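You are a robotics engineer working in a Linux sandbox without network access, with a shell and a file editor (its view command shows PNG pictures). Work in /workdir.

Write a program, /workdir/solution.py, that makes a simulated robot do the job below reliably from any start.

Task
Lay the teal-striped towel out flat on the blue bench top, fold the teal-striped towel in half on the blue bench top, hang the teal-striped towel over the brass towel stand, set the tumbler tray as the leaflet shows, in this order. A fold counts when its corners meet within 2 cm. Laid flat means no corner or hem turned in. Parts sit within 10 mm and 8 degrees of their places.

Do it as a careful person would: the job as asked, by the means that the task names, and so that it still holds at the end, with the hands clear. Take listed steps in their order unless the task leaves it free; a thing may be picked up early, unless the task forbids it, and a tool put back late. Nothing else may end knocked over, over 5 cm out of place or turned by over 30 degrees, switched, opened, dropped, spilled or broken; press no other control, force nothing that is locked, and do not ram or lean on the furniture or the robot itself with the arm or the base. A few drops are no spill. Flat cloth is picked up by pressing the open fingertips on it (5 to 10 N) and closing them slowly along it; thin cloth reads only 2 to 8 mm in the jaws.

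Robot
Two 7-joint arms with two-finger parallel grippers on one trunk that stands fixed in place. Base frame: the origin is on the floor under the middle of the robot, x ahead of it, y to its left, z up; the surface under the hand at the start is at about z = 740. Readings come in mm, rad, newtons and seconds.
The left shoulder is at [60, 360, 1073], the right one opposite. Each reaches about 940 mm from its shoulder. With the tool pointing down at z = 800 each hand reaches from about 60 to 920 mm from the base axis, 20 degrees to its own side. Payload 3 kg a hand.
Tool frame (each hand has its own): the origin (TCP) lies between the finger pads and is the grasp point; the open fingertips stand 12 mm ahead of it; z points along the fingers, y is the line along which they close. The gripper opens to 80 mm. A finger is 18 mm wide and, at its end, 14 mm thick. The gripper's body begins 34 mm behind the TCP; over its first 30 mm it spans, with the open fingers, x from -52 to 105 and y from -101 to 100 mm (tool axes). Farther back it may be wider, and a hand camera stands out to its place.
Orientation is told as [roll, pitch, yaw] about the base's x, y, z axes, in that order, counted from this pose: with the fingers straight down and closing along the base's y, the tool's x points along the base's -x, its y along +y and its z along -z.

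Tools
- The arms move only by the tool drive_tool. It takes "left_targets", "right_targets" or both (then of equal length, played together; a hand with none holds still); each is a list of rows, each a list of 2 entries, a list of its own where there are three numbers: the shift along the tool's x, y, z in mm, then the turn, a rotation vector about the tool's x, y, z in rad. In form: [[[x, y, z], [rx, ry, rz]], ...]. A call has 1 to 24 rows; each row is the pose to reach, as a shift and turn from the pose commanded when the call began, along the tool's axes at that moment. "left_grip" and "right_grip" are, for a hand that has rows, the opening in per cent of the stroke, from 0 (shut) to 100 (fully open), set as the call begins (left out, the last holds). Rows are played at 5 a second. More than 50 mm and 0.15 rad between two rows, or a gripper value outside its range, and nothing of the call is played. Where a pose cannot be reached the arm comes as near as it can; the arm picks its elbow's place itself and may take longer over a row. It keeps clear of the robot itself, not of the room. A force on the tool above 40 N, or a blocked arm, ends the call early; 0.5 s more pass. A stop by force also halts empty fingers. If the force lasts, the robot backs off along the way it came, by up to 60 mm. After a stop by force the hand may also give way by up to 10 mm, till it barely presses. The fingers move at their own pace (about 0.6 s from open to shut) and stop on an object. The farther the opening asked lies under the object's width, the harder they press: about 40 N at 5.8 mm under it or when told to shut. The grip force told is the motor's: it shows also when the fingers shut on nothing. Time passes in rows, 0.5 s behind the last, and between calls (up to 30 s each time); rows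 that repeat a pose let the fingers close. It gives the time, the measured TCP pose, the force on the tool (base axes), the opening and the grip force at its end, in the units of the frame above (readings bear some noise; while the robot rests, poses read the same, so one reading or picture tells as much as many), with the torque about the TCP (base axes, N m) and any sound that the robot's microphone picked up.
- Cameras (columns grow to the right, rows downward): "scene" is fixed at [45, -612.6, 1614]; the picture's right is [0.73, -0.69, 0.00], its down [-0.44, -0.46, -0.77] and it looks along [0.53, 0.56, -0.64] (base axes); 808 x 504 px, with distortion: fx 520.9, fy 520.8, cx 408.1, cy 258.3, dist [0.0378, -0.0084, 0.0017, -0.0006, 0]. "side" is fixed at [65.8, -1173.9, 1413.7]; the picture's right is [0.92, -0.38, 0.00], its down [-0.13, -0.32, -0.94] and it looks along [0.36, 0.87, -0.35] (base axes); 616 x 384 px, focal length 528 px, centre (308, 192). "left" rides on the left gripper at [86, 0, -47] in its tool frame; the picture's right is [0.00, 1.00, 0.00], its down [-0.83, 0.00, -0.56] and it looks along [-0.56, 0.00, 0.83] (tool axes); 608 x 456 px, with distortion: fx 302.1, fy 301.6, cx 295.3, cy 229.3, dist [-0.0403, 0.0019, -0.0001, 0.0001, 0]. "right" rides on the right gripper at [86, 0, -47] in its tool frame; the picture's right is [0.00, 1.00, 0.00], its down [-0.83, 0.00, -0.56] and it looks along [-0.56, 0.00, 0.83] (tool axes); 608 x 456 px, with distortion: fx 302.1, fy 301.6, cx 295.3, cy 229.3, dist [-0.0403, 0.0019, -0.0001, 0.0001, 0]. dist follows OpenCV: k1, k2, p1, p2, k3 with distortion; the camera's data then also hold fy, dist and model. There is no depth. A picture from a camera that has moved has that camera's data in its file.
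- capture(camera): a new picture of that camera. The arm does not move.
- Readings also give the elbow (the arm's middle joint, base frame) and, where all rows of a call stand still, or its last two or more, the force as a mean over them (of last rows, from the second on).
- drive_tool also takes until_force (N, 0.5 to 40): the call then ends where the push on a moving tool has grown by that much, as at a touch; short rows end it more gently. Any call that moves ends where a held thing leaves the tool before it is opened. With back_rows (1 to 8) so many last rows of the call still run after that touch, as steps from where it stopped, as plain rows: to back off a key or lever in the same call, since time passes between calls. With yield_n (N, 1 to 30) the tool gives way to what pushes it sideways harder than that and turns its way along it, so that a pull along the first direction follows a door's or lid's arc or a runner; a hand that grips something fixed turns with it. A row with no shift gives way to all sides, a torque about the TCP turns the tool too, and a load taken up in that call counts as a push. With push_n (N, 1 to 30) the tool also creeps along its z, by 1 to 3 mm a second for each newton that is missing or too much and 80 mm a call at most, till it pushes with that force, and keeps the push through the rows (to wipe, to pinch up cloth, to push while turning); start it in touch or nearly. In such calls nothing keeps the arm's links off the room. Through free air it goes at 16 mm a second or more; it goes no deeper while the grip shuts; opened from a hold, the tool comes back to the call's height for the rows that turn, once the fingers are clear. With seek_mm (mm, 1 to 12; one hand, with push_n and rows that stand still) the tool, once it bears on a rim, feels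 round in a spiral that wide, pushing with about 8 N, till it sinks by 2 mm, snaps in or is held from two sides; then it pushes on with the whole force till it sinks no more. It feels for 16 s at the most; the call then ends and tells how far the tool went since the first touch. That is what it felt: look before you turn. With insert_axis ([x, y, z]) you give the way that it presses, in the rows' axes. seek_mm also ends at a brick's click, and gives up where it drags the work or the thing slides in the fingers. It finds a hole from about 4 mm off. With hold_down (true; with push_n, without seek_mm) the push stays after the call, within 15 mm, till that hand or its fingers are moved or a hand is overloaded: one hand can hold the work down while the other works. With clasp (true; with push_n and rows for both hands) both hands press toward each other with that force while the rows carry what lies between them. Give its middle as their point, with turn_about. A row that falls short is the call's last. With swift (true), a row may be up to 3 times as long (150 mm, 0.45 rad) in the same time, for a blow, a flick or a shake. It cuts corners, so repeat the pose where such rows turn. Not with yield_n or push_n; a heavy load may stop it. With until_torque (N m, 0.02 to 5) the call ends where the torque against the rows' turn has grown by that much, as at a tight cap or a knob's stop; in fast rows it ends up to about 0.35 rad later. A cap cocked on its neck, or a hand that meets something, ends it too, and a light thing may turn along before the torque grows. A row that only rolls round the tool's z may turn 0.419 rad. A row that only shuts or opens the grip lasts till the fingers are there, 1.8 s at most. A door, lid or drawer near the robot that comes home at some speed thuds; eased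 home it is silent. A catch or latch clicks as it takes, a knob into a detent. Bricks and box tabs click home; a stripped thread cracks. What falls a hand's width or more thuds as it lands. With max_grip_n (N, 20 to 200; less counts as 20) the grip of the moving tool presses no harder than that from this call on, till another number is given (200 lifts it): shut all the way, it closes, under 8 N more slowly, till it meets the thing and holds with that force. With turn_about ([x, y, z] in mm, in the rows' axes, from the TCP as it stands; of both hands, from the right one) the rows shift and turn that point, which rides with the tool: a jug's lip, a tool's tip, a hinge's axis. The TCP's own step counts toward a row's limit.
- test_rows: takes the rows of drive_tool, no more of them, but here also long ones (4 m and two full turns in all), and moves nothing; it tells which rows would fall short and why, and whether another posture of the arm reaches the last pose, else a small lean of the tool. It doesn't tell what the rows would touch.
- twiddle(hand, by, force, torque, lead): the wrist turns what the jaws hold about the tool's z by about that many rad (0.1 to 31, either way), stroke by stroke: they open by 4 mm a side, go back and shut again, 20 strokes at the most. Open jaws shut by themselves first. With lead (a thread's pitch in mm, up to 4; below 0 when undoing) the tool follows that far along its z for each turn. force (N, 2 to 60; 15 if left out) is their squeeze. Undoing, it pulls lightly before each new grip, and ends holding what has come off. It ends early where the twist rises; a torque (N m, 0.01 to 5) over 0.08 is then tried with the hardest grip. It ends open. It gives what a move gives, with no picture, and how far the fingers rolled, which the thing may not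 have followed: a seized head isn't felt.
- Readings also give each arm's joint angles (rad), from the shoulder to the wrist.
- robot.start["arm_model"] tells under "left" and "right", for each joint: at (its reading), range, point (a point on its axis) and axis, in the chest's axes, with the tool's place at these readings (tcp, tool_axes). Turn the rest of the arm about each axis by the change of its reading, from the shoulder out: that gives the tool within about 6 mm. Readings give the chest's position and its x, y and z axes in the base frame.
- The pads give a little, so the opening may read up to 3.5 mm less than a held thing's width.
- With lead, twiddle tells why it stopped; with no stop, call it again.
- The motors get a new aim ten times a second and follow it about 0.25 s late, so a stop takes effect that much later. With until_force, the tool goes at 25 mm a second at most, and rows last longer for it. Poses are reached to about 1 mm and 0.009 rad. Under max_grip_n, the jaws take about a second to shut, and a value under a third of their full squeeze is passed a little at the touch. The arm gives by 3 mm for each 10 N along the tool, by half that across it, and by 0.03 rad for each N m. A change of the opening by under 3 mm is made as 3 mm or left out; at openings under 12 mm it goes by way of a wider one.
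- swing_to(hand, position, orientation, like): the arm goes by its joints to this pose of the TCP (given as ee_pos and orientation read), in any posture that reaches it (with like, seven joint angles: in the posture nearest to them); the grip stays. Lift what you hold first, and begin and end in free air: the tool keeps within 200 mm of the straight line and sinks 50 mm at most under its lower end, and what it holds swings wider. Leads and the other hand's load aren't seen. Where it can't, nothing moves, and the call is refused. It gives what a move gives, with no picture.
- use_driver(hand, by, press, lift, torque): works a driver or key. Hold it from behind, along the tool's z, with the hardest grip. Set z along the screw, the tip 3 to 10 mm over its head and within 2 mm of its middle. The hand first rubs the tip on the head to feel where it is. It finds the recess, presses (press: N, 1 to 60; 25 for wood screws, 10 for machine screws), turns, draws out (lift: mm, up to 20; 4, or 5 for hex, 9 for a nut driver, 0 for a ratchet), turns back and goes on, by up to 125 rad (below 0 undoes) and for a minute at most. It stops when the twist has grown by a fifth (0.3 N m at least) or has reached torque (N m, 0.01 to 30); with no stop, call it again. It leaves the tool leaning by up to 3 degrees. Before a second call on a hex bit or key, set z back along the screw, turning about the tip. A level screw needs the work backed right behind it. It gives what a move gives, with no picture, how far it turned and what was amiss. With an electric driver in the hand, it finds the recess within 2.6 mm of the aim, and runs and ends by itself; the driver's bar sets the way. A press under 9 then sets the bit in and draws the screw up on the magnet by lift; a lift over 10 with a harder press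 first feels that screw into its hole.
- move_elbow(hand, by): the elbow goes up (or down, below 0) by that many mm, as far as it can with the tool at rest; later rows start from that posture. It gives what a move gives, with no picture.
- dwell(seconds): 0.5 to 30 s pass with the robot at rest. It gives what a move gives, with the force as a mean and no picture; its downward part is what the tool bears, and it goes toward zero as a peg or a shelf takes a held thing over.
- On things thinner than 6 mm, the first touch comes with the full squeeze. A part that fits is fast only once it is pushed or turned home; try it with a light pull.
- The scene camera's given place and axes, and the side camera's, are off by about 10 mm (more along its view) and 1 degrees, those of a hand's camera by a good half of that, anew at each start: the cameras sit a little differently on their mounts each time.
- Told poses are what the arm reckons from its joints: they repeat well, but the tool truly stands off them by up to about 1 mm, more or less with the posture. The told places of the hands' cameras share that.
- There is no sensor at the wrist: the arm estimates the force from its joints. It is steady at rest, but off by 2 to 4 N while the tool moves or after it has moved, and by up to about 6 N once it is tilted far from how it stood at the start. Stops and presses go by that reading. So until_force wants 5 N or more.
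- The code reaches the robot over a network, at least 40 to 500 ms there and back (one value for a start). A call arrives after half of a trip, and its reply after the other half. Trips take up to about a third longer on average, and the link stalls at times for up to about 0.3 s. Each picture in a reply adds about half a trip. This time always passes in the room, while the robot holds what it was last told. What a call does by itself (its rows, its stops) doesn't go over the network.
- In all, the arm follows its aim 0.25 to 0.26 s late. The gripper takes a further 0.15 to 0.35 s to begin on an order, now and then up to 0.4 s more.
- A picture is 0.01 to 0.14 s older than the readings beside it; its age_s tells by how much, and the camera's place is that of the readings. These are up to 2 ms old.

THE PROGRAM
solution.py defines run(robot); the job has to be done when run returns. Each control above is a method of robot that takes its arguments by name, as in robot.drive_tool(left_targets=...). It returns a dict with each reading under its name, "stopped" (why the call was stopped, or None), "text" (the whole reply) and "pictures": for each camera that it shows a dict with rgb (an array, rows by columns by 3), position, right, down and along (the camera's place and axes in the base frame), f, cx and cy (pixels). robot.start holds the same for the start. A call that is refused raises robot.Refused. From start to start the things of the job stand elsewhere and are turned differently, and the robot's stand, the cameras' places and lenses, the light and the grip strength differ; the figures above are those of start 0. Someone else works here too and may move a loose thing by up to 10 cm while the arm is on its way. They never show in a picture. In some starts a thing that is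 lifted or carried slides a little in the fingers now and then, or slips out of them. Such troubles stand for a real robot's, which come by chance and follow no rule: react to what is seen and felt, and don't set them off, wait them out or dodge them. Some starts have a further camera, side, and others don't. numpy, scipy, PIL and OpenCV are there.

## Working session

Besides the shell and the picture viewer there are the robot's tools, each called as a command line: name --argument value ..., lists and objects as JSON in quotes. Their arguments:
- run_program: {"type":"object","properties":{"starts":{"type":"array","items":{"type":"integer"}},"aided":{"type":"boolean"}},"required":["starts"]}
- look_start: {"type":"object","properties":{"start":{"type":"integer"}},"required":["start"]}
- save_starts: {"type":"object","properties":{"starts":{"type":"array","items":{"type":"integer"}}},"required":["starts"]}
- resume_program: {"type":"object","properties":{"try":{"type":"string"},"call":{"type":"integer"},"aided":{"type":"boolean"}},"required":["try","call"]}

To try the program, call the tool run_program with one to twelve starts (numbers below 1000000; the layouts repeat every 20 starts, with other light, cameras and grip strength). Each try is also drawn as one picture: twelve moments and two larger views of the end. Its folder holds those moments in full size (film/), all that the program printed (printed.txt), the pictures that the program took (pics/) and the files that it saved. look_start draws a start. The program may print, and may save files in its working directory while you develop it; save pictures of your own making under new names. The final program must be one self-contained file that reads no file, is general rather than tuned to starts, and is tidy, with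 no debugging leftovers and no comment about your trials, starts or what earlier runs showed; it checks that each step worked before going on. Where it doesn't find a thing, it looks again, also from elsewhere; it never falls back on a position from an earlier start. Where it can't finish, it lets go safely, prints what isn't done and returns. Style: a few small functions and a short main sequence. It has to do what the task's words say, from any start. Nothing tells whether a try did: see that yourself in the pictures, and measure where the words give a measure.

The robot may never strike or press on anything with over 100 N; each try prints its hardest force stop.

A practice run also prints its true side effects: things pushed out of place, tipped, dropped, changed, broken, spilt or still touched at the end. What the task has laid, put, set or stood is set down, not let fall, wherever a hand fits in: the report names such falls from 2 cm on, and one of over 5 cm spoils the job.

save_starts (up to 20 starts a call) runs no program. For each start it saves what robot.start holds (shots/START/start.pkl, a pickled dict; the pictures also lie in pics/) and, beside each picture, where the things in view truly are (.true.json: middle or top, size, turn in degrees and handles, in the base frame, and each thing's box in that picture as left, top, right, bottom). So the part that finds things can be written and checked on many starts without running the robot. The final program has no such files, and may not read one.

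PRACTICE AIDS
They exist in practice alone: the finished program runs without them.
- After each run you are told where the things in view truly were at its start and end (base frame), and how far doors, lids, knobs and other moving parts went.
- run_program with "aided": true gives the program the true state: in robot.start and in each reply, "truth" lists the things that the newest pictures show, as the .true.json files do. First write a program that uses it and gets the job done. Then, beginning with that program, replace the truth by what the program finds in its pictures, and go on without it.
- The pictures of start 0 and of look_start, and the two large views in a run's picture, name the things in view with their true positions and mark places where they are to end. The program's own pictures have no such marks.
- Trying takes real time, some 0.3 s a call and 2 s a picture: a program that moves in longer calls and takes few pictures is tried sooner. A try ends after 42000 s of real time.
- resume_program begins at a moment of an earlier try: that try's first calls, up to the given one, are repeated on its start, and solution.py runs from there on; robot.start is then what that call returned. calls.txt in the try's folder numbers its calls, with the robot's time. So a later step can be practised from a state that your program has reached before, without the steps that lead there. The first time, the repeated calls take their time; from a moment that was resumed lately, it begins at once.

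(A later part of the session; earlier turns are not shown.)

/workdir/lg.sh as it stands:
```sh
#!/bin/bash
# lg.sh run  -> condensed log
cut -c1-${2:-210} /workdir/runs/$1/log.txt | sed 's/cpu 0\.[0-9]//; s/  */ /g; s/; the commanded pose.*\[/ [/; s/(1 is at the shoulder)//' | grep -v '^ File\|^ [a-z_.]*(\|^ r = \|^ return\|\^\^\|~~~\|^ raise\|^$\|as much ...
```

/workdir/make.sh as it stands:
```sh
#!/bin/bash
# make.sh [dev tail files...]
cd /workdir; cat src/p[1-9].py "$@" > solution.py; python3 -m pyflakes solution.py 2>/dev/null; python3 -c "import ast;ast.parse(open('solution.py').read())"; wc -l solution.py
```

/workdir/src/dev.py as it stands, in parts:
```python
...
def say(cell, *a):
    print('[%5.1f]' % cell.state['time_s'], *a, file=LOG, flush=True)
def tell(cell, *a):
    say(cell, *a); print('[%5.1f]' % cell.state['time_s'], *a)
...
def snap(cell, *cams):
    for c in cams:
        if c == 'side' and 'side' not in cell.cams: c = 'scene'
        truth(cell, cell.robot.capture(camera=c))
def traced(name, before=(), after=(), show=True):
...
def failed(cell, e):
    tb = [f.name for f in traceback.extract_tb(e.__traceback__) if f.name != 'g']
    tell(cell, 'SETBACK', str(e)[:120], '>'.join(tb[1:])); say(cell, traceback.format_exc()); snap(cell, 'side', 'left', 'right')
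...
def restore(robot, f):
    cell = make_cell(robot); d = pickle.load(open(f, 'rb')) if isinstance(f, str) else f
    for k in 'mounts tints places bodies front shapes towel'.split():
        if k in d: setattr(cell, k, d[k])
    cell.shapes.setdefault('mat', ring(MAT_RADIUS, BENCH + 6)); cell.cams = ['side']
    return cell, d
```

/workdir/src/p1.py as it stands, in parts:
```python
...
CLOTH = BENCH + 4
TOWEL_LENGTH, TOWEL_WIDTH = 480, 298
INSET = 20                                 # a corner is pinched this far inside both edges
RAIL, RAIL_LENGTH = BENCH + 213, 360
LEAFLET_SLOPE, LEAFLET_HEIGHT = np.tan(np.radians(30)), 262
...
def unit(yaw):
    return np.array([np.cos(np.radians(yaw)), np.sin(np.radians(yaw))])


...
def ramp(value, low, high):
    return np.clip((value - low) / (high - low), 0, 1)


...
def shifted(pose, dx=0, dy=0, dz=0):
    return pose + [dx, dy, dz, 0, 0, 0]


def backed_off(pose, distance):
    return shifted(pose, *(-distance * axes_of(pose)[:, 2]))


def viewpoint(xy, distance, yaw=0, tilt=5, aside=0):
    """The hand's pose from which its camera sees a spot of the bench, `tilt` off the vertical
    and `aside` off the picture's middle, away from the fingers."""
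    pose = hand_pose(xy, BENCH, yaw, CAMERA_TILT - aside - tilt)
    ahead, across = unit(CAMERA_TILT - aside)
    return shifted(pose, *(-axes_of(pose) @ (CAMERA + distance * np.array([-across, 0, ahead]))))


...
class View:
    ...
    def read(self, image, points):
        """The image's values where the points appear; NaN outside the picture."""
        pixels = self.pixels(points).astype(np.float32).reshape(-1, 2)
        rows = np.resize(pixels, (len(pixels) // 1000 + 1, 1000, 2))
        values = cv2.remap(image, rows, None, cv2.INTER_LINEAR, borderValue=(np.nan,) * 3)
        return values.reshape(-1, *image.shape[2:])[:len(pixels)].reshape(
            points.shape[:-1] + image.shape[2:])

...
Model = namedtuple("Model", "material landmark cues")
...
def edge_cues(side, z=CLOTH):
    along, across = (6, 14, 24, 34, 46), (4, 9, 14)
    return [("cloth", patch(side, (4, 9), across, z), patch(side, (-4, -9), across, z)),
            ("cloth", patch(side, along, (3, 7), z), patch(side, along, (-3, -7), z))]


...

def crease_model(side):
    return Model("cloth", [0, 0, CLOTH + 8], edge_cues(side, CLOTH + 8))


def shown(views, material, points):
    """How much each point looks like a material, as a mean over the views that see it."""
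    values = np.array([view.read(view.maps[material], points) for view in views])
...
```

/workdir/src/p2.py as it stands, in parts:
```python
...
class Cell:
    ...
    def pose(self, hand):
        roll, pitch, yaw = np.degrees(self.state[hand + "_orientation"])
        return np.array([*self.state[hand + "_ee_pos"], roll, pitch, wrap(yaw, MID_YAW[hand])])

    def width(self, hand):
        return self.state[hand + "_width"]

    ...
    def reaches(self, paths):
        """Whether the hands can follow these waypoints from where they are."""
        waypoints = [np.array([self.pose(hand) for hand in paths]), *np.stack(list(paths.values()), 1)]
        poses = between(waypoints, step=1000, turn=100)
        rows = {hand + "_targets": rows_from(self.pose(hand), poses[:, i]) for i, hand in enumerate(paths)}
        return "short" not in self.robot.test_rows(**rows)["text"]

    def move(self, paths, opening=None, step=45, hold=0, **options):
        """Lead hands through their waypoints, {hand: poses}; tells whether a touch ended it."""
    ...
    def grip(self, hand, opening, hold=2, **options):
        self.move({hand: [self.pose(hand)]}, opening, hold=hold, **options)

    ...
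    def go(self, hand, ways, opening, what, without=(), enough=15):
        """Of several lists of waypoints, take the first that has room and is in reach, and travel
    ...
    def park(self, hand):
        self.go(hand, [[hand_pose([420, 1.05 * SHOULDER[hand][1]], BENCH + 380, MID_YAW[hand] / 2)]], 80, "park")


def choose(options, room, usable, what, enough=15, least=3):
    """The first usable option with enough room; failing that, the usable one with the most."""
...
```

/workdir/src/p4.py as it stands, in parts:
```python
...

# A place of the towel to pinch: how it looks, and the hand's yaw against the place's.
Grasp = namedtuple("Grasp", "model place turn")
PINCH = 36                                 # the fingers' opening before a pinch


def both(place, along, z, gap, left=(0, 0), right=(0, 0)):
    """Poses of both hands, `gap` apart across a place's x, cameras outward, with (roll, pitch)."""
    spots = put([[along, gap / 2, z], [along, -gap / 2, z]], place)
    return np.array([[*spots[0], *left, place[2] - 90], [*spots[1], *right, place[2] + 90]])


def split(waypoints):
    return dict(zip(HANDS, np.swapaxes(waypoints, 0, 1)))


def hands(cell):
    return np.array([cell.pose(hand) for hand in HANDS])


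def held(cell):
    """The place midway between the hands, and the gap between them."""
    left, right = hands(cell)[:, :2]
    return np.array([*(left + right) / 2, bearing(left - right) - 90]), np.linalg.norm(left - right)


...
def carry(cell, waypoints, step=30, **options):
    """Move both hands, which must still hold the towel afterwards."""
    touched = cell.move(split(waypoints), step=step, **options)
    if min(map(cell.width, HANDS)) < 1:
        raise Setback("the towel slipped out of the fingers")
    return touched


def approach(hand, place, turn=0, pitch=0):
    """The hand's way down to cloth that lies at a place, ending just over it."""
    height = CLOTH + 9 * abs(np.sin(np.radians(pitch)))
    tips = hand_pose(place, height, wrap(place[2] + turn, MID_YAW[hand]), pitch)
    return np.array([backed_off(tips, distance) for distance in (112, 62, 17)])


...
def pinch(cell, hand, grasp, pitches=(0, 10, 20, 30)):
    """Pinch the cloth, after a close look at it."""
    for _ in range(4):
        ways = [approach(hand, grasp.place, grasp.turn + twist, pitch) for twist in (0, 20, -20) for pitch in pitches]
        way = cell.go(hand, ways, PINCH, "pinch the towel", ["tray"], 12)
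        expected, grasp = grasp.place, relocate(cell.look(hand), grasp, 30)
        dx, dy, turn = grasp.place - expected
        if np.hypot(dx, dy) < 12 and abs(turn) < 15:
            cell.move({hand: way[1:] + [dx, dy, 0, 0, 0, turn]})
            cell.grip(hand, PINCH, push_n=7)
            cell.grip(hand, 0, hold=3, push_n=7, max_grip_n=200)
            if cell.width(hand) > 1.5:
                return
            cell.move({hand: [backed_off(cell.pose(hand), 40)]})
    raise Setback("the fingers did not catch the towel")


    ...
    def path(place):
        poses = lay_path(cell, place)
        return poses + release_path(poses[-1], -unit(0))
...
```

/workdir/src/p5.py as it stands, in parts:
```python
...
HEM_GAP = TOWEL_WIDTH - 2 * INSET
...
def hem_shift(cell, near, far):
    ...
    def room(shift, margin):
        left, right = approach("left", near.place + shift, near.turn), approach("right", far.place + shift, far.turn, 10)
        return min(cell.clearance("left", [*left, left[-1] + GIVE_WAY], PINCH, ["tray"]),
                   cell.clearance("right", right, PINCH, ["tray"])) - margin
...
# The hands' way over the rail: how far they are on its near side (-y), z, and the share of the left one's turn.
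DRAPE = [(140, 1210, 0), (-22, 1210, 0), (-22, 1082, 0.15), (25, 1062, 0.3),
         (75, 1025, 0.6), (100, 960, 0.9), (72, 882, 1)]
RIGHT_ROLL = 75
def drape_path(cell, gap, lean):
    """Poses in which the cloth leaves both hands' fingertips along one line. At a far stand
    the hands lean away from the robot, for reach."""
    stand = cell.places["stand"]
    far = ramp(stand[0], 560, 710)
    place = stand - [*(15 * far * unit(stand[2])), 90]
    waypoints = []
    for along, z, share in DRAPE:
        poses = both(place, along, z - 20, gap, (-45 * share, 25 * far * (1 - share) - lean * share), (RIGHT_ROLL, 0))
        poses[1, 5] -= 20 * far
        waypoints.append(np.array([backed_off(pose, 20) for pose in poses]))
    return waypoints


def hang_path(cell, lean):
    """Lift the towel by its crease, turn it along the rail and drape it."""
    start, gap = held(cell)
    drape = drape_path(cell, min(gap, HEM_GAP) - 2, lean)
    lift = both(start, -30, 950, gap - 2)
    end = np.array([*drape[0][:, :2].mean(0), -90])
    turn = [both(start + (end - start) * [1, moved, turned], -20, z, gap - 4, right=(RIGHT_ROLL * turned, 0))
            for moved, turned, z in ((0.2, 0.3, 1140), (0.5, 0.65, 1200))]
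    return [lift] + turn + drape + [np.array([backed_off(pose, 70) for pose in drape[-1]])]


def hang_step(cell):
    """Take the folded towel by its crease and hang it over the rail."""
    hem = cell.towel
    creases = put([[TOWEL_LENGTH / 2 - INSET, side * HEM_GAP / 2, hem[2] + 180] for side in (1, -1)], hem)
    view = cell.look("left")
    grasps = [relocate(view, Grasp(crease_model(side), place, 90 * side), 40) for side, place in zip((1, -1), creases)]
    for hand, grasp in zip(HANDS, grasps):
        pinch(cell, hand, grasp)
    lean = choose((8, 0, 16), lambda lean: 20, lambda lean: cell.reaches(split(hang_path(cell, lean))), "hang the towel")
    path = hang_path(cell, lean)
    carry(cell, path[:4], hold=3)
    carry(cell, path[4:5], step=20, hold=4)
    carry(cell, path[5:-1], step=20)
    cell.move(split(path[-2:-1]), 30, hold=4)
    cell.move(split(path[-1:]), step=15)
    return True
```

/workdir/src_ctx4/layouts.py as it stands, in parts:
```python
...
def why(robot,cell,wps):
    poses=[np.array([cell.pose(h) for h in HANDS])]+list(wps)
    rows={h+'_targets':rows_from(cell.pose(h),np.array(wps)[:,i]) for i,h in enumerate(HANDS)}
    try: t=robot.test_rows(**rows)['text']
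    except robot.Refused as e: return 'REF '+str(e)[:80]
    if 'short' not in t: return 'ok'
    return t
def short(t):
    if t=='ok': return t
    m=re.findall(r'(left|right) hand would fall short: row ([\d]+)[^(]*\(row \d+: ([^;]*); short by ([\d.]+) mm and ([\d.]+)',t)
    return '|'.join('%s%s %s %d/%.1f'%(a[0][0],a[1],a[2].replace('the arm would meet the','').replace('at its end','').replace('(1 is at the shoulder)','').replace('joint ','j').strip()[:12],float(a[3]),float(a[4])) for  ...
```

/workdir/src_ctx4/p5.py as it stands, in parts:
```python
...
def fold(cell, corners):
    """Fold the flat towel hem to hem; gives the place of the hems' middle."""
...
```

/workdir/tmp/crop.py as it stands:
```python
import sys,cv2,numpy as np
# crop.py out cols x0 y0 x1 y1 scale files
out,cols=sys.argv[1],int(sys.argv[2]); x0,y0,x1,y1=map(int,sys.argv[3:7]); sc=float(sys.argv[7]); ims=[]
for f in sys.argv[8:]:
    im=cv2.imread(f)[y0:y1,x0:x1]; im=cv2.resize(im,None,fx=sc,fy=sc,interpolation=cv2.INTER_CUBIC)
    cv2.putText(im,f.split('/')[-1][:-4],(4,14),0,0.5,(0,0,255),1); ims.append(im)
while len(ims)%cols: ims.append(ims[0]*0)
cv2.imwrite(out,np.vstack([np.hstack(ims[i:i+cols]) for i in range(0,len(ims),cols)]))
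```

View /workdir/start0/pics/000_scene.png

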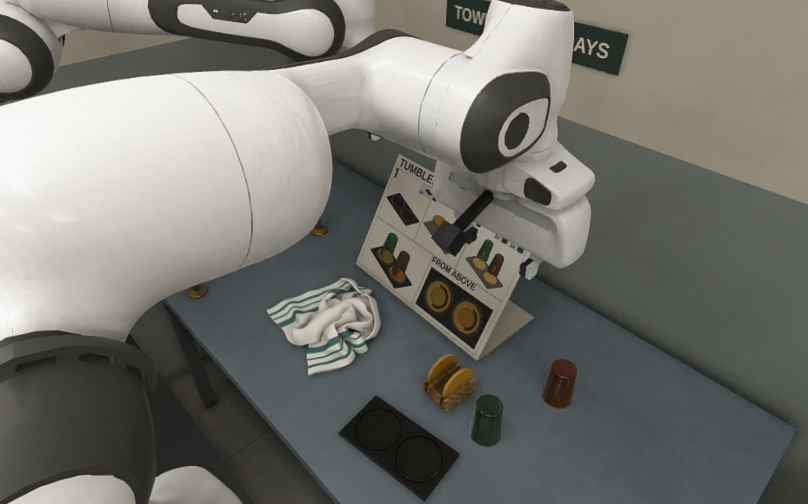

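```bash
cd /workdir && cat tmp/rv.py; cat sheet.py; ls runs/028_start3 runs/028_start3/pics | head -120; cat runs/028_start3/printed.txt | tail -30
```

```text
# offline views of run pictures
import pickle,time,glob,json,sys
exec(''.join(open(f).read() for f in sorted(glob.glob('/workdir/src/p[1-9].py'))))
np.set_printoptions(precision=1,suppress=True,linewidth=200)
sys.path.insert(0,'/workdir'); from lib0 import pic
NOM=np.array([[0,1,0],[-0.829,0,-0.559],[-0.559,0,0.829]]).T
def pose_of(p):
    R=np.column_stack([p[k] for k in('right','down','along')])@NOM.T
    return np.r_[p['position']-R@CAMERA,Rotation.from_matrix(R@np.diag([-1,1,-1])).as_euler('xyz',degrees=True)]
def st(run): return pickle.load(open(f'/workdir/runs/{run}/survey.pkl','rb'))
def view(run,n,opening=80,base=None):
    f=glob.glob(f'/workdir/runs/{run}/pics/{n:03d}_*t.png')[0]; h=f[:-4].split('_')[-1]; d=st(base or run); p=pic(f)
    return View(p,d['mounts'][h]).classify(d['tints'][h],pose_of(p),opening)
def ortho(v,c,hx=200,hy=300,res=1.0,z=CLOTH,name=None):
    xs=c[0]+np.arange(hx,-hx,-res); ys=c[1]+np.arange(hy,-hy,-res)
    P=lattice(xs,ys,[z]).reshape(len(xs),len(ys),3)
    im=np.nan_to_num(v.read(v.rgb.astype('f4') if name is None else v.maps[name]*255,P)).astype('u1')
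    im=np.ascontiguousarray(im[...,::-1]) if name is None else cv2.cvtColor(im,cv2.COLOR_GRAY2BGR)
    def to(xy): return (int(round((ys[0]-xy[1])/res)),int(round((xs[0]-xy[0])/res)))
    return im,to
def tile(ims,cols,out='/workdir/tmp/s.png'):
    ims=list(ims)
    while len(ims)%cols: ims.append(ims[0]*0)
    cv2.imwrite(out,np.vstack([np.hstack(ims[i:i+cols]) for i in range(0,len(ims),cols)]))
import sys,cv2,numpy as np,glob
# sheet.py out cols scale files...
out,cols,sc=sys.argv[1],int(sys.argv[2]),float(sys.argv[3]); ims=[]
for f in sys.argv[4:]:
    im=cv2.imread(f)
    if '_left' in f or '_right' in f: im=np.ascontiguousarray(im[::-1,::-1])
    im=cv2.resize(im,(int(608*sc),int(456*sc)),interpolation=cv2.INTER_AREA if sc<1 else cv2.INTER_CUBIC)
    cv2.putText(im,f.split('/')[-1][:-4],(4,14),0,0.5,(0,0,255),1); ims.append(im)
while len(ims)%cols: ims.append(ims[0]*0)
cv2.imwrite(out,np.vstack([np.hstack(ims[i:i+cols]) for i in range(0,len(ims),cols)]))
runs/028_start3:
calls.txt
film
film.png
flat.pkl
fold.pkl
log.txt
pics
printed.txt
solution.py
survey.pkl

runs/028_start3/pics:
000_left.json
000_left.png
000_right.json
000_right.png
000_scene.json
000_scene.png
000_side.json
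000_side.png
001_left.json
001_left.png
002_right.json
002_right.png
004_left.json
004_left.png
005_right.json
005_right.png
008_left.json
008_left.png
009_right.json
009_right.png
011_left.json
011_left.png
013_right.json
013_right.png
019_left.json
019_left.png
025_left.json
025_left.png
034_right.json
034_right.png
037_right.json
037_right.png
055_left.json
055_left.png
069_left.json
069_left.png
070_side.json
070_side.png
075_left.json
075_left.png
089_left.json
089_left.png
092_left.json
092_left.png
101_right.json
101_right.png
104_right.json
104_right.png
116_left.json
116_left.png
117_right.json
117_right.png
126_left.json
126_left.png
127_side.json
127_side.png
128_left.json
128_left.png
132_left.json
132_left.png
139_right.json
139_right.png
148_side.json
148_side.png
150_side.json
150_side.png
154_side.json
154_side.png
157_side.json
157_side.png
158_left.json
158_left.png
159_right.json
159_right.png
166_side.json
166_side.png
167_scene.json
167_scene.png
[ 21.5] flat [0.9, 0.8, 0.51, 0.49] [316. 313. 313. 316.] [551. 225. 510.  29. 550. 221. 500.  39.]
[ 76.8] flat [0.82, 0.93, 0.86, 0.8] [13.  6.  2. 13.] [ 526.  307.  530. -128.  783.  319.  783. -119.]
[ 90.9] flat [0.91, 0.93, 0.85, 0.84] [0. 4. 2. 4.] [ 519.  322.  528. -120.  777.  323.  782. -117.]
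[168.7] fold error [ 8.  5. 10. -3.] [493. 115.  -2.]
[231.4] DONE
```

```bash
cd /workdir && cp -r src src_ctx5 && python3 - <<'E'
import re
p=open('src/p4.py').read()
p=p.replace('''# A place of the towel to pinch: how it looks, and the hand's yaw against the place's.
Grasp = namedtuple("Grasp", "model place turn")
PINCH = 36                                 # the fingers' opening before a pinch
''','''# A place of the towel to pinch: how it looks, the hand's yaw against the place's, the fingers'
# opening before the pinch and the least width that they read after it.
Grasp = namedtuple("Grasp", "model place turn opening width", defaults=(36, 1.5))
''')
p=p.replace('''way = cell.go(hand, ways, PINCH, "pinch''','''way = cell.go(hand, ways, grasp.opening, "pinch''')
p=p.replace('''cell.grip(hand, PINCH, push_n=7)''','''cell.grip(hand, grasp.opening, push_n=7)''')
p=p.replace('''if cell.width(hand) > 1.5:
                return''','''if cell.width(hand) > grasp.width:
                return''')
open('src/p4.py','w').write(p)
p=open('src/p1.py').read()
p=p.replace('''def crease_model(side):
    return Model("cloth", [0, 0, CLOTH + 8], edge_cues(side, CLOTH + 8))
''','''def crease_model(side):
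    """An end of the fold's crease; it is pinched farther in than a corner, to catch both layers."""
    deeper = np.array([CREASE_INSET - INSET, -4 * side, 0])
    cues = [(material, on - deeper, off - deeper) for material, on, off in edge_cues(side, CLOTH + 8)]
    return Model("cloth", [0, 0, CLOTH + 8], cues)
''')
p=p.replace('''RAIL, RAIL_LENGTH =''','''CREASE_INSET = 42                          # the folded towel is pinched this far from its crease
RAIL, RAIL_LENGTH =''')
open('src/p1.py','w').write(p)
p=open('src/p5.py').read()
p=p.replace('PINCH, ["tray"]','near.opening, ["tray"]',1).replace('PINCH, ["tray"]','far.opening, ["tray"]',1)
p=p.replace('''DRAPE = [(140, 1210, 0), (-22, 1210, 0), (-22, 1082, 0.15), (25, 1062, 0.3),
         (75, 1025, 0.6), (100, 960, 0.9), (72, 882, 1)]''','''DRAPE = [(140, 1170, 0), (-25, 1170, 0), (-16, 1008, 0.15), (18, 998, 0.4), (42, 972, 0.75), (46, 940, 1)]''')
p=p.replace('both(place, along, z - 20, gap,','both(place, along, z, gap,')
p=p.replace('drape_path(cell, min(gap, HEM_GAP) - 2, lean)','drape_path(cell, gap - 4, lean)')
p=p.replace('[[TOWEL_LENGTH / 2 - INSET, side','[[TOWEL_LENGTH / 2 - CREASE_INSET, side')
p=p.replace('Grasp(crease_model(side), place, 90 * side), 40)','Grasp(crease_model(side), place, 90 * side, 66, 9), 40)')
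p=p.replace('cell.move(split(path[-2:-1]), 30, hold=4)','cell.move(split(path[-2:-1]), 40, hold=4)')
open('src/p5.py','w').write(p)
E
cat > src/t.py <<'E'
def run(robot):
    cell, d = restore(robot, '/workdir/runs/028_start3/fold.pkl')
    traced('pinch'); traced('carry', after=['side'], show=True)
    try:
        hang_step(cell); snap(cell, 'side', 'left', 'right'); cell.park('right'); 
        st = cell.places['stand']
        for yaw, tilt, dist in ((90, 30, 420), (0, 20, 470), (45, 30, 450)):
            try:
                cell.go('left', [[shifted(viewpoint(st, dist, yaw, tilt, 10), dz=100)]], 0, 'x'); snap(cell, 'left')
            except Setback as e: tell(cell, yaw, e)
        snap(cell, 'side', 'scene'); tell(cell, 'DONE')
    except Exception as e:
        failed(cell, e)
E
./make.sh src/dev.py src/t.py
```

```text
1341 solution.py
```

resume_program --try "028_start3" --call 105 --aided true

```text
start 3: the program ran to its end; ended at 195 s after 19 calls; force stops 0; side effects: service towel is still touched; picture: runs/033_start3/film.png
truly, at the start (base frame, mm): teal-striped towel middle [614.0, 87.0, 760.0], its own corners [[484.0, 23.0, 743.0], [598.0, 62.0, 743.0], [721.0, 75.0, 762.0], [536.0, 245.0, 744.0]], 33% lying open; blue bench top top [815.0, 20.0, 740.0], turned -90.0 degrees; tumbler tray middle [548.0, -314.0, 744.0], turned 85.0 degrees; round mat middle [838.0, -199.0, 784.0], turned -18.0 degrees; tooth glass middle [678.0, -288.0, 783.0], turned -87.0 degrees; round mat middle [824.0, -241.0, 784.0], turned -18.0 degrees; tooth glass middle [719.0, -385.0, 783.0], turned -122.0 degrees
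truly, at the end (base frame, mm): teal-striped towel middle [627.0, 113.0, 747.0], its own corners [[537.0, 267.0, 749.0], [526.0, -30.0, 750.0], [516.0, -32.0, 746.0], [527.0, 266.0, 743.0]], 44% lying open; blue bench top top [815.0, 20.0, 740.0], turned -90.0 degrees; tumbler tray middle [548.0, -314.0, 744.0], turned 85.0 degrees; round mat middle [838.0, -199.0, 784.0], turned -18.0 degrees; tooth glass middle [678.0, -288.0, 783.0], turned -87.0 degrees; round mat middle [824.0, -241.0, 784.0], turned -18.0 degrees; tooth glass middle [719.0, -385.0, 783.0], turned -122.0 degrees; coaster rack middle [833.0, -220.0, 757.0], turned -108.0 degrees; tray leaflet middle [1027.0, -46.0, 873.0], turned -96.0 degrees
[192.7] SETBACK there is no room to hang the towel hang_step>choose
```

```bash
cd /workdir && ./lg.sh 033_start3 330 | head -30
```

```text
 locate cloth [695. 237. 178.] 40 -> [695.1 244.4 185.7] 0.99
 locate cloth [686. -21. 178.] 40 -> [688.9 -22.4 174.2] 1.00
 locate cloth [695. 244. 186.] 30 -> [694. 241.4 175.6] 1.00
[181.7] pinch left L [694. 242. 760. 0. 0. -95.] 13.7 R [ 420. -379. 1118. 0. 0. 32.] 79.4 
 locate cloth [689. -22. 174.] 30 -> [688.7 -26.4 182.1] 0.99
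[192.7] pinch right L [694. 242. 760. 0. 0. -95.] 13.7 R [691. -26. 760. -0. -0. 92.] 14.4 
 no reach: left hand would fall short: row 3, 9, 10 (row 3: the arm is stretched; short by 9.0 mm and 0.052 rad; no clear posture reaches the last pose from here; it does with the tool turned by [-0.052, -0.367, -0.367] rad about the base axes)
 no reach: left hand would fall short: row 3, 9 (row 3: the arm is stretched; short by 9.0 mm and 0.052 rad; another posture of the arm reaches the last pose)
 no reach: left hand would fall short: row 3, 9, 10 (row 3: the arm is stretched; short by 9.0 mm and 0.052 rad; no clear posture reaches the last pose from here; it does with the tool turned by [-0.105, -0.367, -0.349] rad about the base axes)
[192.7] SETBACK there is no room to hang the towel hang_step>choose
[192.7] Traceback (most recent call last):
 lean = choose((8, 0, 16), lambda lean: 20, lambda lean: cell.reaches(split(hang_path(cell, lean))), "hang the towel")
<run_path>.OutOfReach: there is no room to hang the towel
[192.7] TRUTH [[537.0, 267.0, 749.0], [526.0, -30.0, 750.0], [516.0, -32.0, 746.0], [527.0, 266.0, 743.0]] 0.44 771.0
[192.7] TRUTH [[537.0, 267.0, 749.0], [526.0, -30.0, 750.0], [516.0, -32.0, 746.0], [527.0, 266.0, 743.0]] 0.44 771.0
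[192.7] TRUTH [[537.0, 267.0, 749.0], [526.0, -30.0, 750.0], [516.0, -32.0, 746.0], [527.0, 266.0, 743.0]] 0.44 771.0
```

```bash
cd /workdir && cat > src/t.py <<'E'
def dp(cell, gap, top, end, roll, yaw, near=15):
    stand = cell.places["stand"]
    far = ramp(stand[0], 560, 710)
    place = stand - [*(near * far * unit(stand[2])), 90]
    waypoints = []
    for along, z, share in DRAPE:
        poses = both(place, along, z, gap, (-roll * share, top * (1 - share) + end * share), (RIGHT_ROLL, 0))
        poses[1, 5] -= 20 * far
        poses[0, 5] += yaw * share
        waypoints.append(np.array([backed_off(pose, 20) for pose in poses]))
    return waypoints
def hp(cell, top, *a):
    start, gap = held(cell)
    drape = dp(cell, gap - 4, top, *a)
    lift = both(start, -30, 950, gap - 2)
    end = np.array([*drape[0][:, :2].mean(0), -90])
    turn = [both(start + (end - start) * [1, moved, turned], -20, z, gap - 4, (0, top * turned), (RIGHT_ROLL * turned, 0))
            for moved, turned, z in ((0.2, 0.3, 1100), (0.5, 0.65, 1170))]
    return [lift] + turn + drape + [np.array([backed_off(pose, 70) for pose in drape[-1]])]
def run(robot):
    cell, d = restore(robot, '/workdir/runs/028_start3/fold.pkl')
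    for s in (3,):
      for top in (20, 30):
        for end in (-10, 0, 10, 20):
          for roll in (45, 30):
            for yaw in (0, 20, -20):
                tell(cell, s, top, end, roll, yaw, short(why(robot, cell, hp(cell, top, end, roll, yaw))))
E
./make.sh src/dev.py src/layouts.py src/t.py; tail -5 runs/033_start3/calls.txt | cut -c1-200
```

```text
1371 solution.py
120 193.3 s test_rows
121 193.6 s test_rows
122 193.9 s capture
123 194.3 s capture
124 194.8 s capture
```

resume_program --try "033_start3" --call 121 --aided true

```text
start 3: the program ran to its end; ended at 209 s after 48 calls; force stops 0; side effects: service towel is still touched; picture: runs/034_start3/film.png
truly, at the start (base frame, mm): teal-striped towel middle [614.0, 87.0, 760.0], its own corners [[484.0, 23.0, 743.0], [598.0, 62.0, 743.0], [721.0, 75.0, 762.0], [536.0, 245.0, 744.0]], 33% lying open; blue bench top top [815.0, 20.0, 740.0], turned -90.0 degrees; tumbler tray middle [548.0, -314.0, 744.0], turned 85.0 degrees; round mat middle [838.0, -199.0, 784.0], turned -18.0 degrees; tooth glass middle [678.0, -288.0, 783.0], turned -87.0 degrees; round mat middle [824.0, -241.0, 784.0], turned -18.0 degrees; tooth glass middle [719.0, -385.0, 783.0], turned -122.0 degrees
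truly, at the end (base frame, mm): teal-striped towel middle [627.0, 113.0, 747.0], its own corners [[537.0, 267.0, 749.0], [526.0, -30.0, 750.0], [516.0, -32.0, 746.0], [527.0, 266.0, 743.0]], 44% lying open; blue bench top top [815.0, 20.0, 740.0], turned -90.0 degrees; tumbler tray middle [548.0, -314.0, 744.0], turned 85.0 degrees; round mat middle [838.0, -199.0, 784.0], turned -18.0 degrees; tooth glass middle [678.0, -288.0, 783.0], turned -87.0 degrees; round mat middle [824.0, -241.0, 784.0], turned -18.0 degrees; tooth glass middle [719.0, -385.0, 783.0], turned -122.0 degrees; coaster rack middle [833.0, -220.0, 757.0], turned -108.0 degrees; tray leaflet middle [1027.0, -46.0, 873.0], turned -96.0 degrees
[193.6] 3 20 -10 45 0 l9 other arm 16/0.1
[193.6] 3 20 -10 45 20 l8 the arm is s 11/0.1
[193.6] 3 20 -10 45 -20 ok
[193.6] 3 20 -10 30 0 l9 the arm is s 9/0.1
[193.6] 3 20 -10 30 20 l9 the arm is s 37/0.2
[193.6] 3 20 -10 30 -20 ok
[193.6] 3 20 0 45 0 ok
[193.6] 3 20 0 45 20 l9 the arm is s 30/0.2
[193.6] 3 20 0 45 -20 ok
[193.6] 3 20 0 30 0 ok
[193.6] 3 20 0 30 20 l9 the arm is s 12/0.1
[193.6] 3 20 0 30 -20 ok
[193.6] 3 20 10 45 0 ok
[193.6] 3 20 10 45 20 l9 other arm 13/0.1
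[193.6] 3 20 10 45 -20 ok
[193.6] 3 20 10 30 0 ok
[193.6] 3 20 10 30 20 ok
[193.6] 3 20 10 30 -20 ok
[193.6] 3 20 20 45 0 l9 other arm 23/0.1
[193.6] 3 20 20 45 20 l9 other arm 4/0.0
[193.6] 3 20 20 45 -20 l9 other arm 21/0.1|r10 other arm 47/0.0
[193.6] 3 20 20 30 0 ok
[193.6] 3 20 20 30 20 ok
[193.6] 3 20 20 30 -20 ok
[193.6] 3 30 -10 45 0 l6 other arm 141/0.1|r5 other arm 107/0.0
[193.6] 3 30 -10 45 20 l6 other arm 141/0.2|r5 other arm 107/0.0
[193.6] 3 30 -10 45 -20 l6 other arm 133/0.1|r5 other arm 107/0.0
[193.6] 3 30 -10 30 0 l6 other arm 132/0.1|r5 other arm 107/0.0
[193.6] 3 30 -10 30 20 l6 other arm 132/0.1|r5 other arm 107/0.0
[193.6] 3 30 -10 30 -20 l6 other arm 141/0.1|r5 other arm 107/0.0
[193.6] 3 30 0 45 0 l6 other arm 142/0.1|r5 other arm 107/0.0
[193.6] 3 30 0 45 20 l6 other arm 142/0.2|r5 other arm 107/0.0
[193.6] 3 30 0 45 -20 r5 other arm 107/0.0
[193.6] 3 30 0 30 0 l6 other arm 133/0.1|r5 other arm 107/0.0
[193.6] 3 30 0 30 20 l6 other arm 141/0.1|r5 other arm 107/0.0
[193.6] 3 30 0 30 -20 l6 other arm 133/0.1|r5 other arm 107/0.0
[193.6] 3 30 10 45 0 l6 other arm 142/0.1|r5 other arm 107/0.0
[193.6] 3 30 10 45 20 l6 other arm 142/0.1|r5 other arm 107/0.0
[193.6] 3 30 10 45 -20 l6 other arm 142/0.1|r5 other arm 107/0.0
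[193.6] 3 30 10 30 0 l6 other arm 142/0.1|r5 other arm 107/0.0
[193.6] 3 30 10 30 20 l6 other arm 142/0.1|r5 other arm 107/0.0
[193.6] 3 30 10 30 -20 l6 other arm 133/0.1|r5 other arm 107/0.0
[193.6] 3 30 20 45 0 l6 other arm 142/0.1|r5 other arm 107/0.0
[193.6] 3 30 20 45 20 l6 other arm 142/0.1|r5 other arm 107/0.0
[193.6] 3 30 20 45 -20 l6 other arm 142/0.1|r5 other arm 107/0.0
[193.6] 3 30 20 30 0 l6 other arm 142/0.1|r5 other arm 107/0.0
[193.6] 3 30 20 30 20 l6 other arm 142/0.1|r5 other arm 107/0.0
[193.6] 3 30 20 30 -20 r5 other arm 107/0.0
```

```bash
cd /workdir && python3 - <<'E'
p=open('src/p5.py').read()
p=p.replace('(-45 * share, 25 * far * (1 - share) - lean * share), (RIGHT_ROLL, 0))','(-lean * share, far * (20 - 10 * share)), (RIGHT_ROLL, 0))')
p=p.replace('''    turn = [both(start + (end - start) * [1, moved, turned], -20, z, gap - 4, right=(RIGHT_ROLL * turned, 0))
            for moved, turned, z in ((0.2, 0.3, 1140), (0.5, 0.65, 1200))]''','''    turn = [both(start + (end - start) * [1, moved, turned], -20, z, gap - 4, *drape[0][:, 3:5] * turned)
            for moved, turned, z in ((0.2, 0.3, 1100), (0.5, 0.65, 1170))]''')
p=p.replace('choose((8, 0, 16), lambda','choose((32, 42, 24), lambda')
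open('src/p5.py','w').write(p)
E
cat > src/t.py <<'E'
def run(robot):
    cell, d = restore(robot, '/workdir/runs/028_start3/fold.pkl')
    traced('pinch'); traced('carry', after=['side'], show=True)
    try:
        lean = choose((32, 42, 24), lambda lean: 20, lambda lean: cell.reaches(split(hang_path(cell, lean))), "hang the towel")
        path = hang_path(cell, lean)
        carry(cell, path[:4], hold=3)
        carry(cell, path[4:5], step=20, hold=4)
        carry(cell, path[5:6], step=20)
        carry(cell, path[6:-1], step=20); snap(cell, 'left', 'right')
        cell.move(split(path[-2:-1]), 40, hold=4); snap(cell, 'side')
        cell.move(split(path[-1:]), step=15)
        snap(cell, 'side', 'left', 'right'); cell.park('right'); 
        st = cell.places['stand']
        for yaw, tilt, dist in ((90, 30, 420), (0, 20, 470), (45, 30, 450)):
            try:
                cell.go('left', [[shifted(viewpoint(st, dist, yaw, tilt, 10), dz=100)]], 0, 'x'); snap(cell, 'left')
            except Setback as e: tell(cell, yaw, e)
        snap(cell, 'side', 'scene'); tell(cell, 'DONE')
    except Exception as e:
        failed(cell, e)
E
./make.sh src/dev.py src/t.py
```

```text
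1349 solution.py
```

resume_program --try "033_start3" --call 121 --aided true

```text
start 3: the program ran to its end; ended at 246 s after 36 calls; force stops 0; side effects: none; picture: runs/035_start3/film.png
truly, at the start (base frame, mm): teal-striped towel middle [614.0, 87.0, 760.0], its own corners [[484.0, 23.0, 743.0], [598.0, 62.0, 743.0], [721.0, 75.0, 762.0], [536.0, 245.0, 744.0]], 33% lying open; blue bench top top [815.0, 20.0, 740.0], turned -90.0 degrees; tumbler tray middle [548.0, -314.0, 744.0], turned 85.0 degrees; round mat middle [838.0, -199.0, 784.0], turned -18.0 degrees; tooth glass middle [678.0, -288.0, 783.0], turned -87.0 degrees; round mat middle [824.0, -241.0, 784.0], turned -18.0 degrees; tooth glass middle [719.0, -385.0, 783.0], turned -122.0 degrees
truly, at the end (base frame, mm): teal-striped towel middle [700.0, 412.0, 911.0], its own corners [[842.0, 433.0, 853.0], [553.0, 430.0, 869.0], [554.0, 422.0, 827.0], [847.0, 428.0, 830.0]], 13% lying open; blue bench top top [815.0, 20.0, 740.0], turned -90.0 degrees; tumbler tray middle [548.0, -314.0, 744.0], turned 85.0 degrees; round mat middle [838.0, -199.0, 784.0], turned -18.0 degrees; tooth glass middle [678.0, -288.0, 783.0], turned -87.0 degrees; round mat middle [824.0, -241.0, 784.0], turned -18.0 degrees; tooth glass middle [719.0, -385.0, 783.0], turned -122.0 degrees
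[244.5] DONE
```

```bash
cd /workdir && ./lg.sh 035_start3 250 | head -30; ls runs/035_start3/pics/*.png | tail -22; python3 tmp/crop.py tmp/s.png 4 200 20 520 330 1.3 $(ls runs/035_start3/pics/*side.png | tail -8)
```

```text
[204.0] carry False L [ 820. 271. 1185. 0. 20. -180.] 9.9 R [ 557. 256. 1171. 74. 0. -20.] 8.7 
[204.0] TRUTH [[852.0, 299.0, 1024.0], [555.0, 294.0, 1021.0], [558.0, 288.0, 983.0], [851.0, 298.0, 1002.0]] 0.11 1201.0
[207.8] carry False L [ 822. 437. 1189. 0. 20. -180.] 9.9 R [ 557. 419. 1175. 75. 0. -20.] 8.7 
[207.8] TRUTH [[852.0, 465.0, 1029.0], [556.0, 456.0, 1025.0], [558.0, 450.0, 987.0], [851.0, 464.0, 1006.0]] 0.1 1206.0
[210.9] carry False L [ 821. 426. 1026. -5. 19. -180.] 9.9 R [ 556. 410. 1013. 75. -0. -20.] 8.7 
[210.9] TRUTH [[850.0, 459.0, 866.0], [553.0, 447.0, 864.0], [556.0, 441.0, 825.0], [849.0, 459.0, 844.0]] 0.11 1043.0
[213.5] carry False L [ 824. 356. 958. -32. 10. -180.] 9.9 R [555. 349. 946. 75. 0. -20.] 8.7 
[213.5] TRUTH [[845.0, 437.0, 878.0], [549.0, 433.0, 884.0], [552.0, 432.0, 839.0], [848.0, 435.0, 849.0]] 0.22 973.0
[213.5] TRUTH [[845.0, 433.0, 878.0], [549.0, 427.0, 884.0], [552.0, 421.0, 839.0], [849.0, 428.0, 849.0]] 0.21 973.0
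[213.5] TRUTH [[845.0, 433.0, 878.0], [549.0, 425.0, 884.0], [553.0, 416.0, 839.0], [848.0, 427.0, 849.0]] 0.2 973.0
[216.7] TRUTH [[842.0, 431.0, 853.0], [553.0, 429.0, 869.0], [555.0, 418.0, 827.0], [846.0, 426.0, 830.0]] 0.13 970.0
[219.0] TRUTH [[842.0, 433.0, 853.0], [553.0, 430.0, 869.0], [554.0, 422.0, 827.0], [847.0, 428.0, 830.0]] 0.13 970.0
[219.0] TRUTH [[842.0, 433.0, 853.0], [553.0, 430.0, 869.0], [554.0, 422.0, 827.0], [847.0, 428.0, 830.0]] 0.13 970.0
[219.0] TRUTH [[842.0, 433.0, 853.0], [553.0, 430.0, 869.0], [554.0, 422.0, 827.0], [847.0, 428.0, 830.0]] 0.13 970.0
 no reach: left hand would fall short: row 1, 2, 3, 4 (row 1: the arm is stretched; short by 20.0 mm and 0.506 rad; another posture of the arm reaches the last pose)
 no reach: left hand would fall short: row 1, 2, 3, 4 (row 1: the arm is stretched; short by 20.0 mm and 0.506 rad; another posture of the arm reaches the last pose)
 no reach: left hand would fall short: row 1, 2, 3, 4 (row 1: the arm is stretched; short by 20.0 mm and 0.506 rad; another posture of the arm reaches the last pose)
[236.9] TRUTH [[842.0, 433.0, 853.0], [553.0, 430.0, 869.0], [554.0, 422.0, 827.0], [847.0, 428.0, 830.0]] 0.13 970.0
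[241.4] TRUTH [[842.0, 433.0, 853.0], [553.0, 430.0, 869.0], [554.0, 422.0, 827.0], [847.0, 428.0, 830.0]] 0.13 970.0
[244.5] TRUTH [[842.0, 433.0, 853.0], [553.0, 430.0, 869.0], [554.0, 422.0, 827.0], [847.0, 428.0, 830.0]] 0.13 970.0
[244.5] TRUTH [[842.0, 433.0, 853.0], [553.0, 430.0, 869.0], [554.0, 422.0, 827.0], [847.0, 428.0, 830.0]] 0.13 970.0
[244.5] TRUTH [[842.0, 433.0, 853.0], [553.0, 430.0, 869.0], [554.0, 422.0, 827.0], [847.0, 428.0, 830.0]] 0.13 970.0
[244.5] DONE
runs/035_start3/pics/155_side.png
runs/035_start3/pics/157_side.png
runs/035_start3/pics/159_side.png
runs/035_start3/pics/161_side.png
runs/035_start3/pics/162_left.png
runs/035_start3/pics/163_right.png
runs/035_start3/pics/166_side.png
runs/035_start3/pics/168_side.png
runs/035_start3/pics/169_left.png
runs/035_start3/pics/170_right.png
runs/035_start3/pics/181_left.png
runs/035_start3/pics/185_left.png
runs/035_start3/pics/188_left.png
runs/035_start3/pics/189_side.png
runs/035_start3/pics/190_scene.png
```

View /workdir/tmp/s.png

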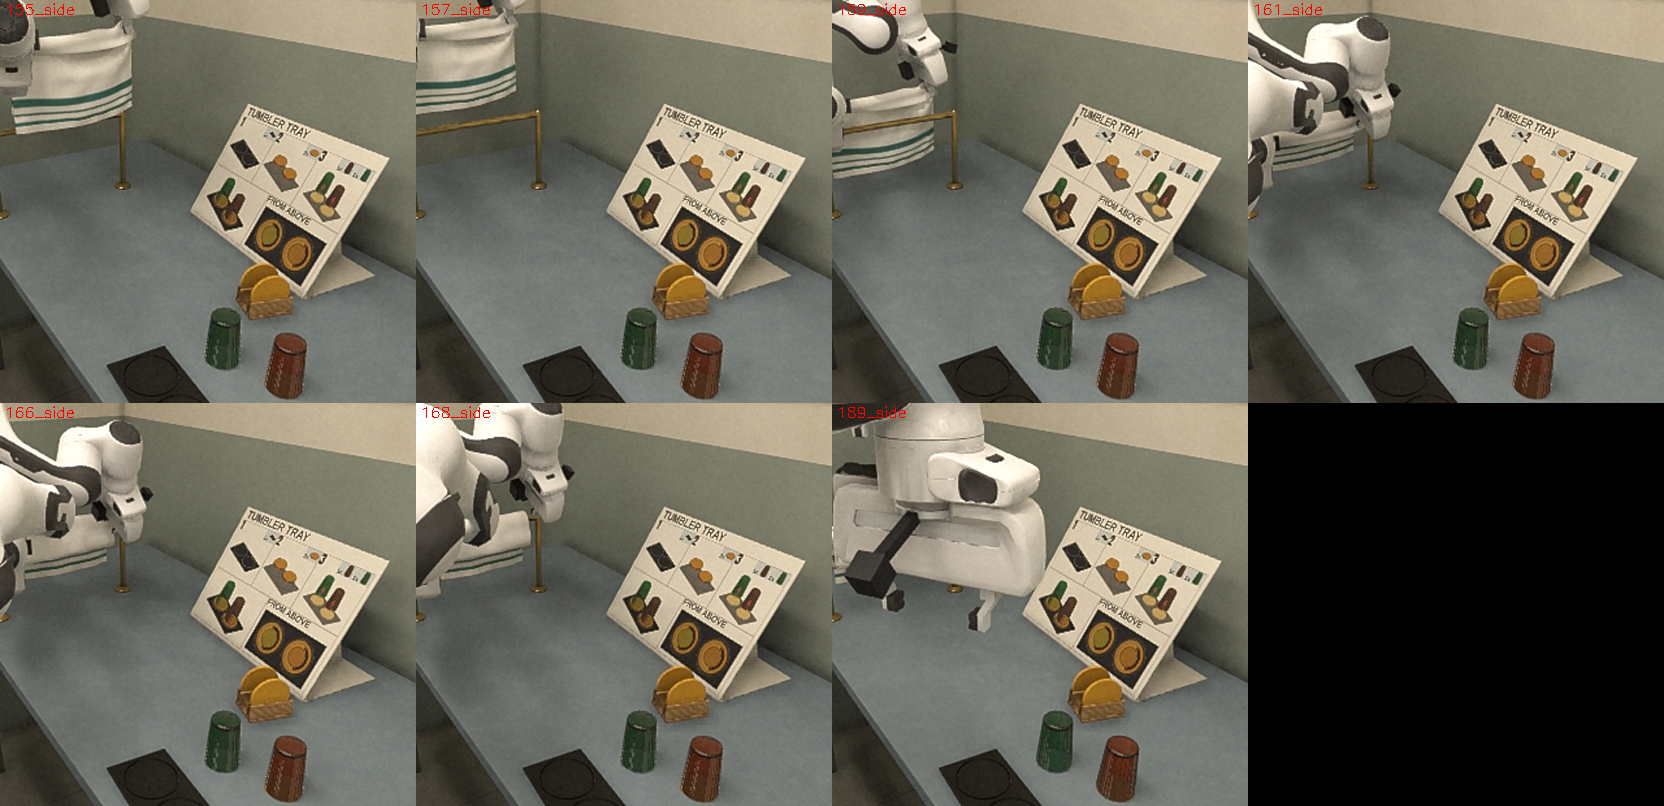

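```bash
cd /workdir && python3 sheet.py tmp/s.png 3 0.9 runs/035_start3/pics/{162_left,163_right,169_left,181_left,185_left,188_left}.png
```

```text
(no output)
```

View /workdir/tmp/s.png

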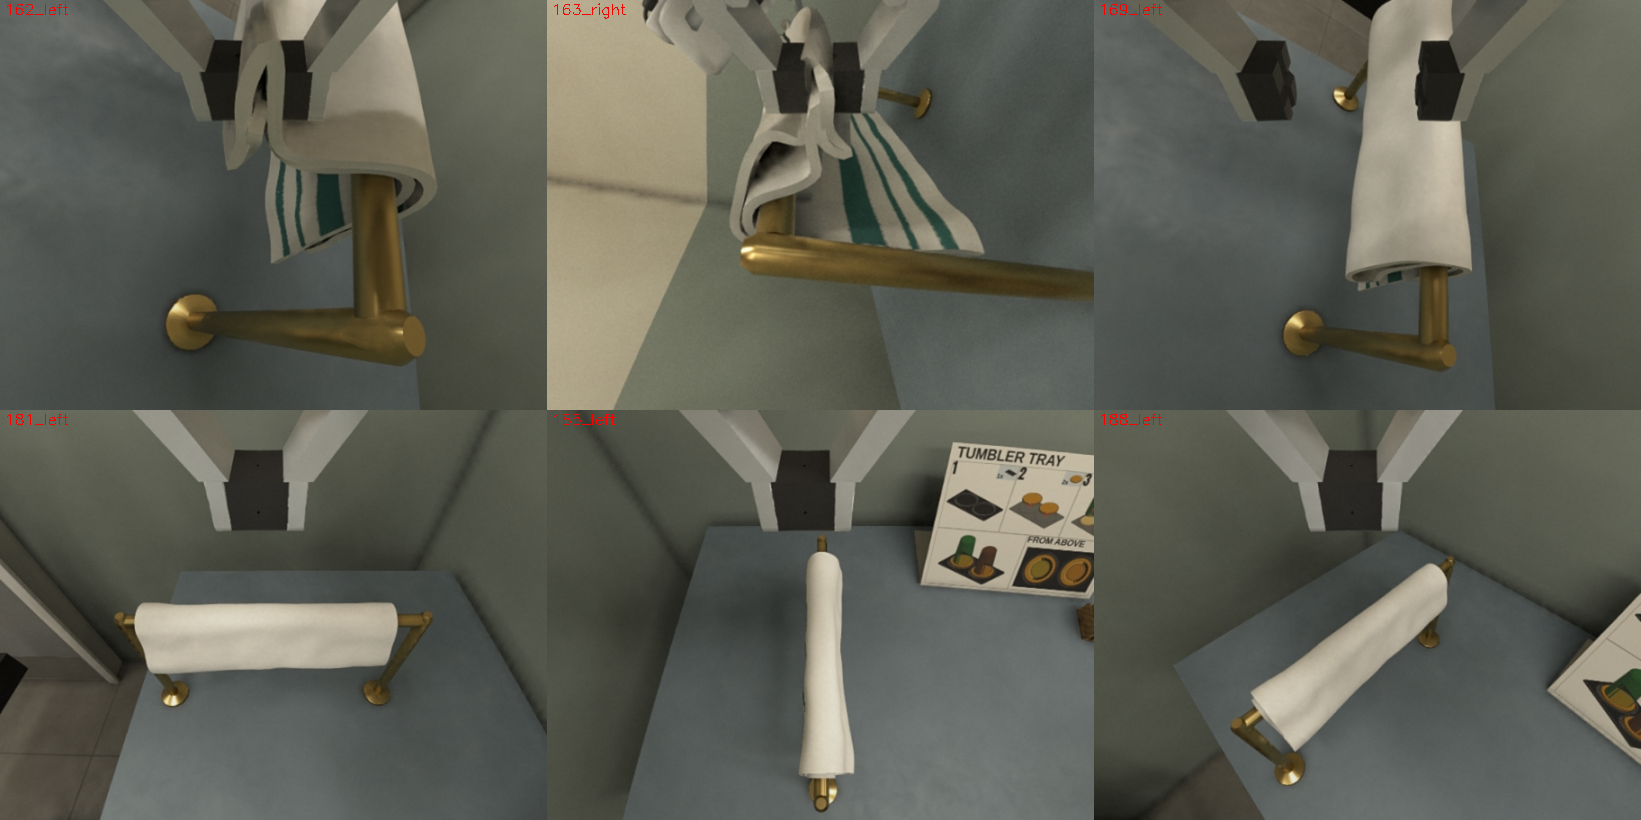

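```bash
cd /workdir && cat > src/t.py <<'E'
def crease_pinch(cell, hand, place, centre, inset, opening, turn, shift, rows):
    u = unit(place[2]); side = 1 if hand == 'left' else -1
    p = np.array([*(place[:2] + u * (centre - 20) + side * unit(place[2] + 90) * (inset - 20)), place[2]])
    way = approach(hand, p, turn); way[:, 2] += 6
    way = cell.go(hand, [way], opening, 'x', ['tray'], 5)
    cell.move({hand: way[1:]})
    cell.grip(hand, opening, push_n=7); say(cell, 'pressed', cell.pose(hand)); cell.robot.capture(camera=hand)
    cell.move({hand: [shifted(cell.pose(hand), *(shift * u))]}, 0, step=shift / rows + 0.01, hold=2, push_n=7, max_grip_n=200); tell(cell, 'shut', cell.pose(hand), cell.width(hand)); cell.robot.capture(camera=hand)
def run(robot):
    cell, d = restore(robot, '/workdir/runs/028_start3/fold.pkl')
    L, R = np.array([716.4, 236, 178]), np.array([709.5, -22, 178])
    crease_pinch(cell,'left',L,42,16,66,90,26,5); crease_pinch(cell,'right',R,42,16,66,-90,26,3)
    p = hands(cell)
    cell.move(split([shifted(p, -30, 0, 190), shifted(p, -60, 0, 330)]), step=30, hold=4); snap(cell, 'left', 'right', 'side')
    tell(cell, hands(cell).ravel(), cell.width('left'), cell.width('right'))
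E
./make.sh src/dev.py src/t.py
```

```text
1343 solution.py
```

resume_program --try "028_start3" --call 105 --aided true

```text
start 3: the program ran to its end; ended at 195 s after 18 calls; force stops 0; side effects: service towel is still touched; picture: runs/036_start3/film.png
truly, at the start (base frame, mm): teal-striped towel middle [614.0, 87.0, 760.0], its own corners [[484.0, 23.0, 743.0], [598.0, 62.0, 743.0], [721.0, 75.0, 762.0], [536.0, 245.0, 744.0]], 33% lying open; blue bench top top [815.0, 20.0, 740.0], turned -90.0 degrees; tumbler tray middle [548.0, -314.0, 744.0], turned 85.0 degrees; round mat middle [838.0, -199.0, 784.0], turned -18.0 degrees; tooth glass middle [678.0, -288.0, 783.0], turned -87.0 degrees; round mat middle [824.0, -241.0, 784.0], turned -18.0 degrees; tooth glass middle [719.0, -385.0, 783.0], turned -122.0 degrees
truly, at the end (base frame, mm): teal-striped towel middle [602.0, 116.0, 1004.0], its own corners [[587.0, 268.0, 922.0], [587.0, -28.0, 911.0], [592.0, -28.0, 884.0], [590.0, 268.0, 904.0]], 11% lying open; blue bench top top [815.0, 20.0, 740.0], turned -90.0 degrees; tumbler tray middle [548.0, -314.0, 744.0], turned 85.0 degrees; round mat middle [838.0, -199.0, 784.0], turned -18.0 degrees; tooth glass middle [678.0, -288.0, 783.0], turned -87.0 degrees; round mat middle [824.0, -241.0, 784.0], turned -18.0 degrees; tooth glass middle [719.0, -385.0, 783.0], turned -122.0 degrees; coaster rack middle [833.0, -220.0, 757.0], turned -108.0 degrees
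[179.5] shut [668. 240. 760.   0.  -0. -92.] 8.7
[188.8] shut [664. -23. 760.   0.  -0.  88.] 14.1
[193.2] [ 608.  241. 1087.    0.   -0.  -92.  602.  -24. 1085.    0.    0.   88.] 8.7 11.0
```

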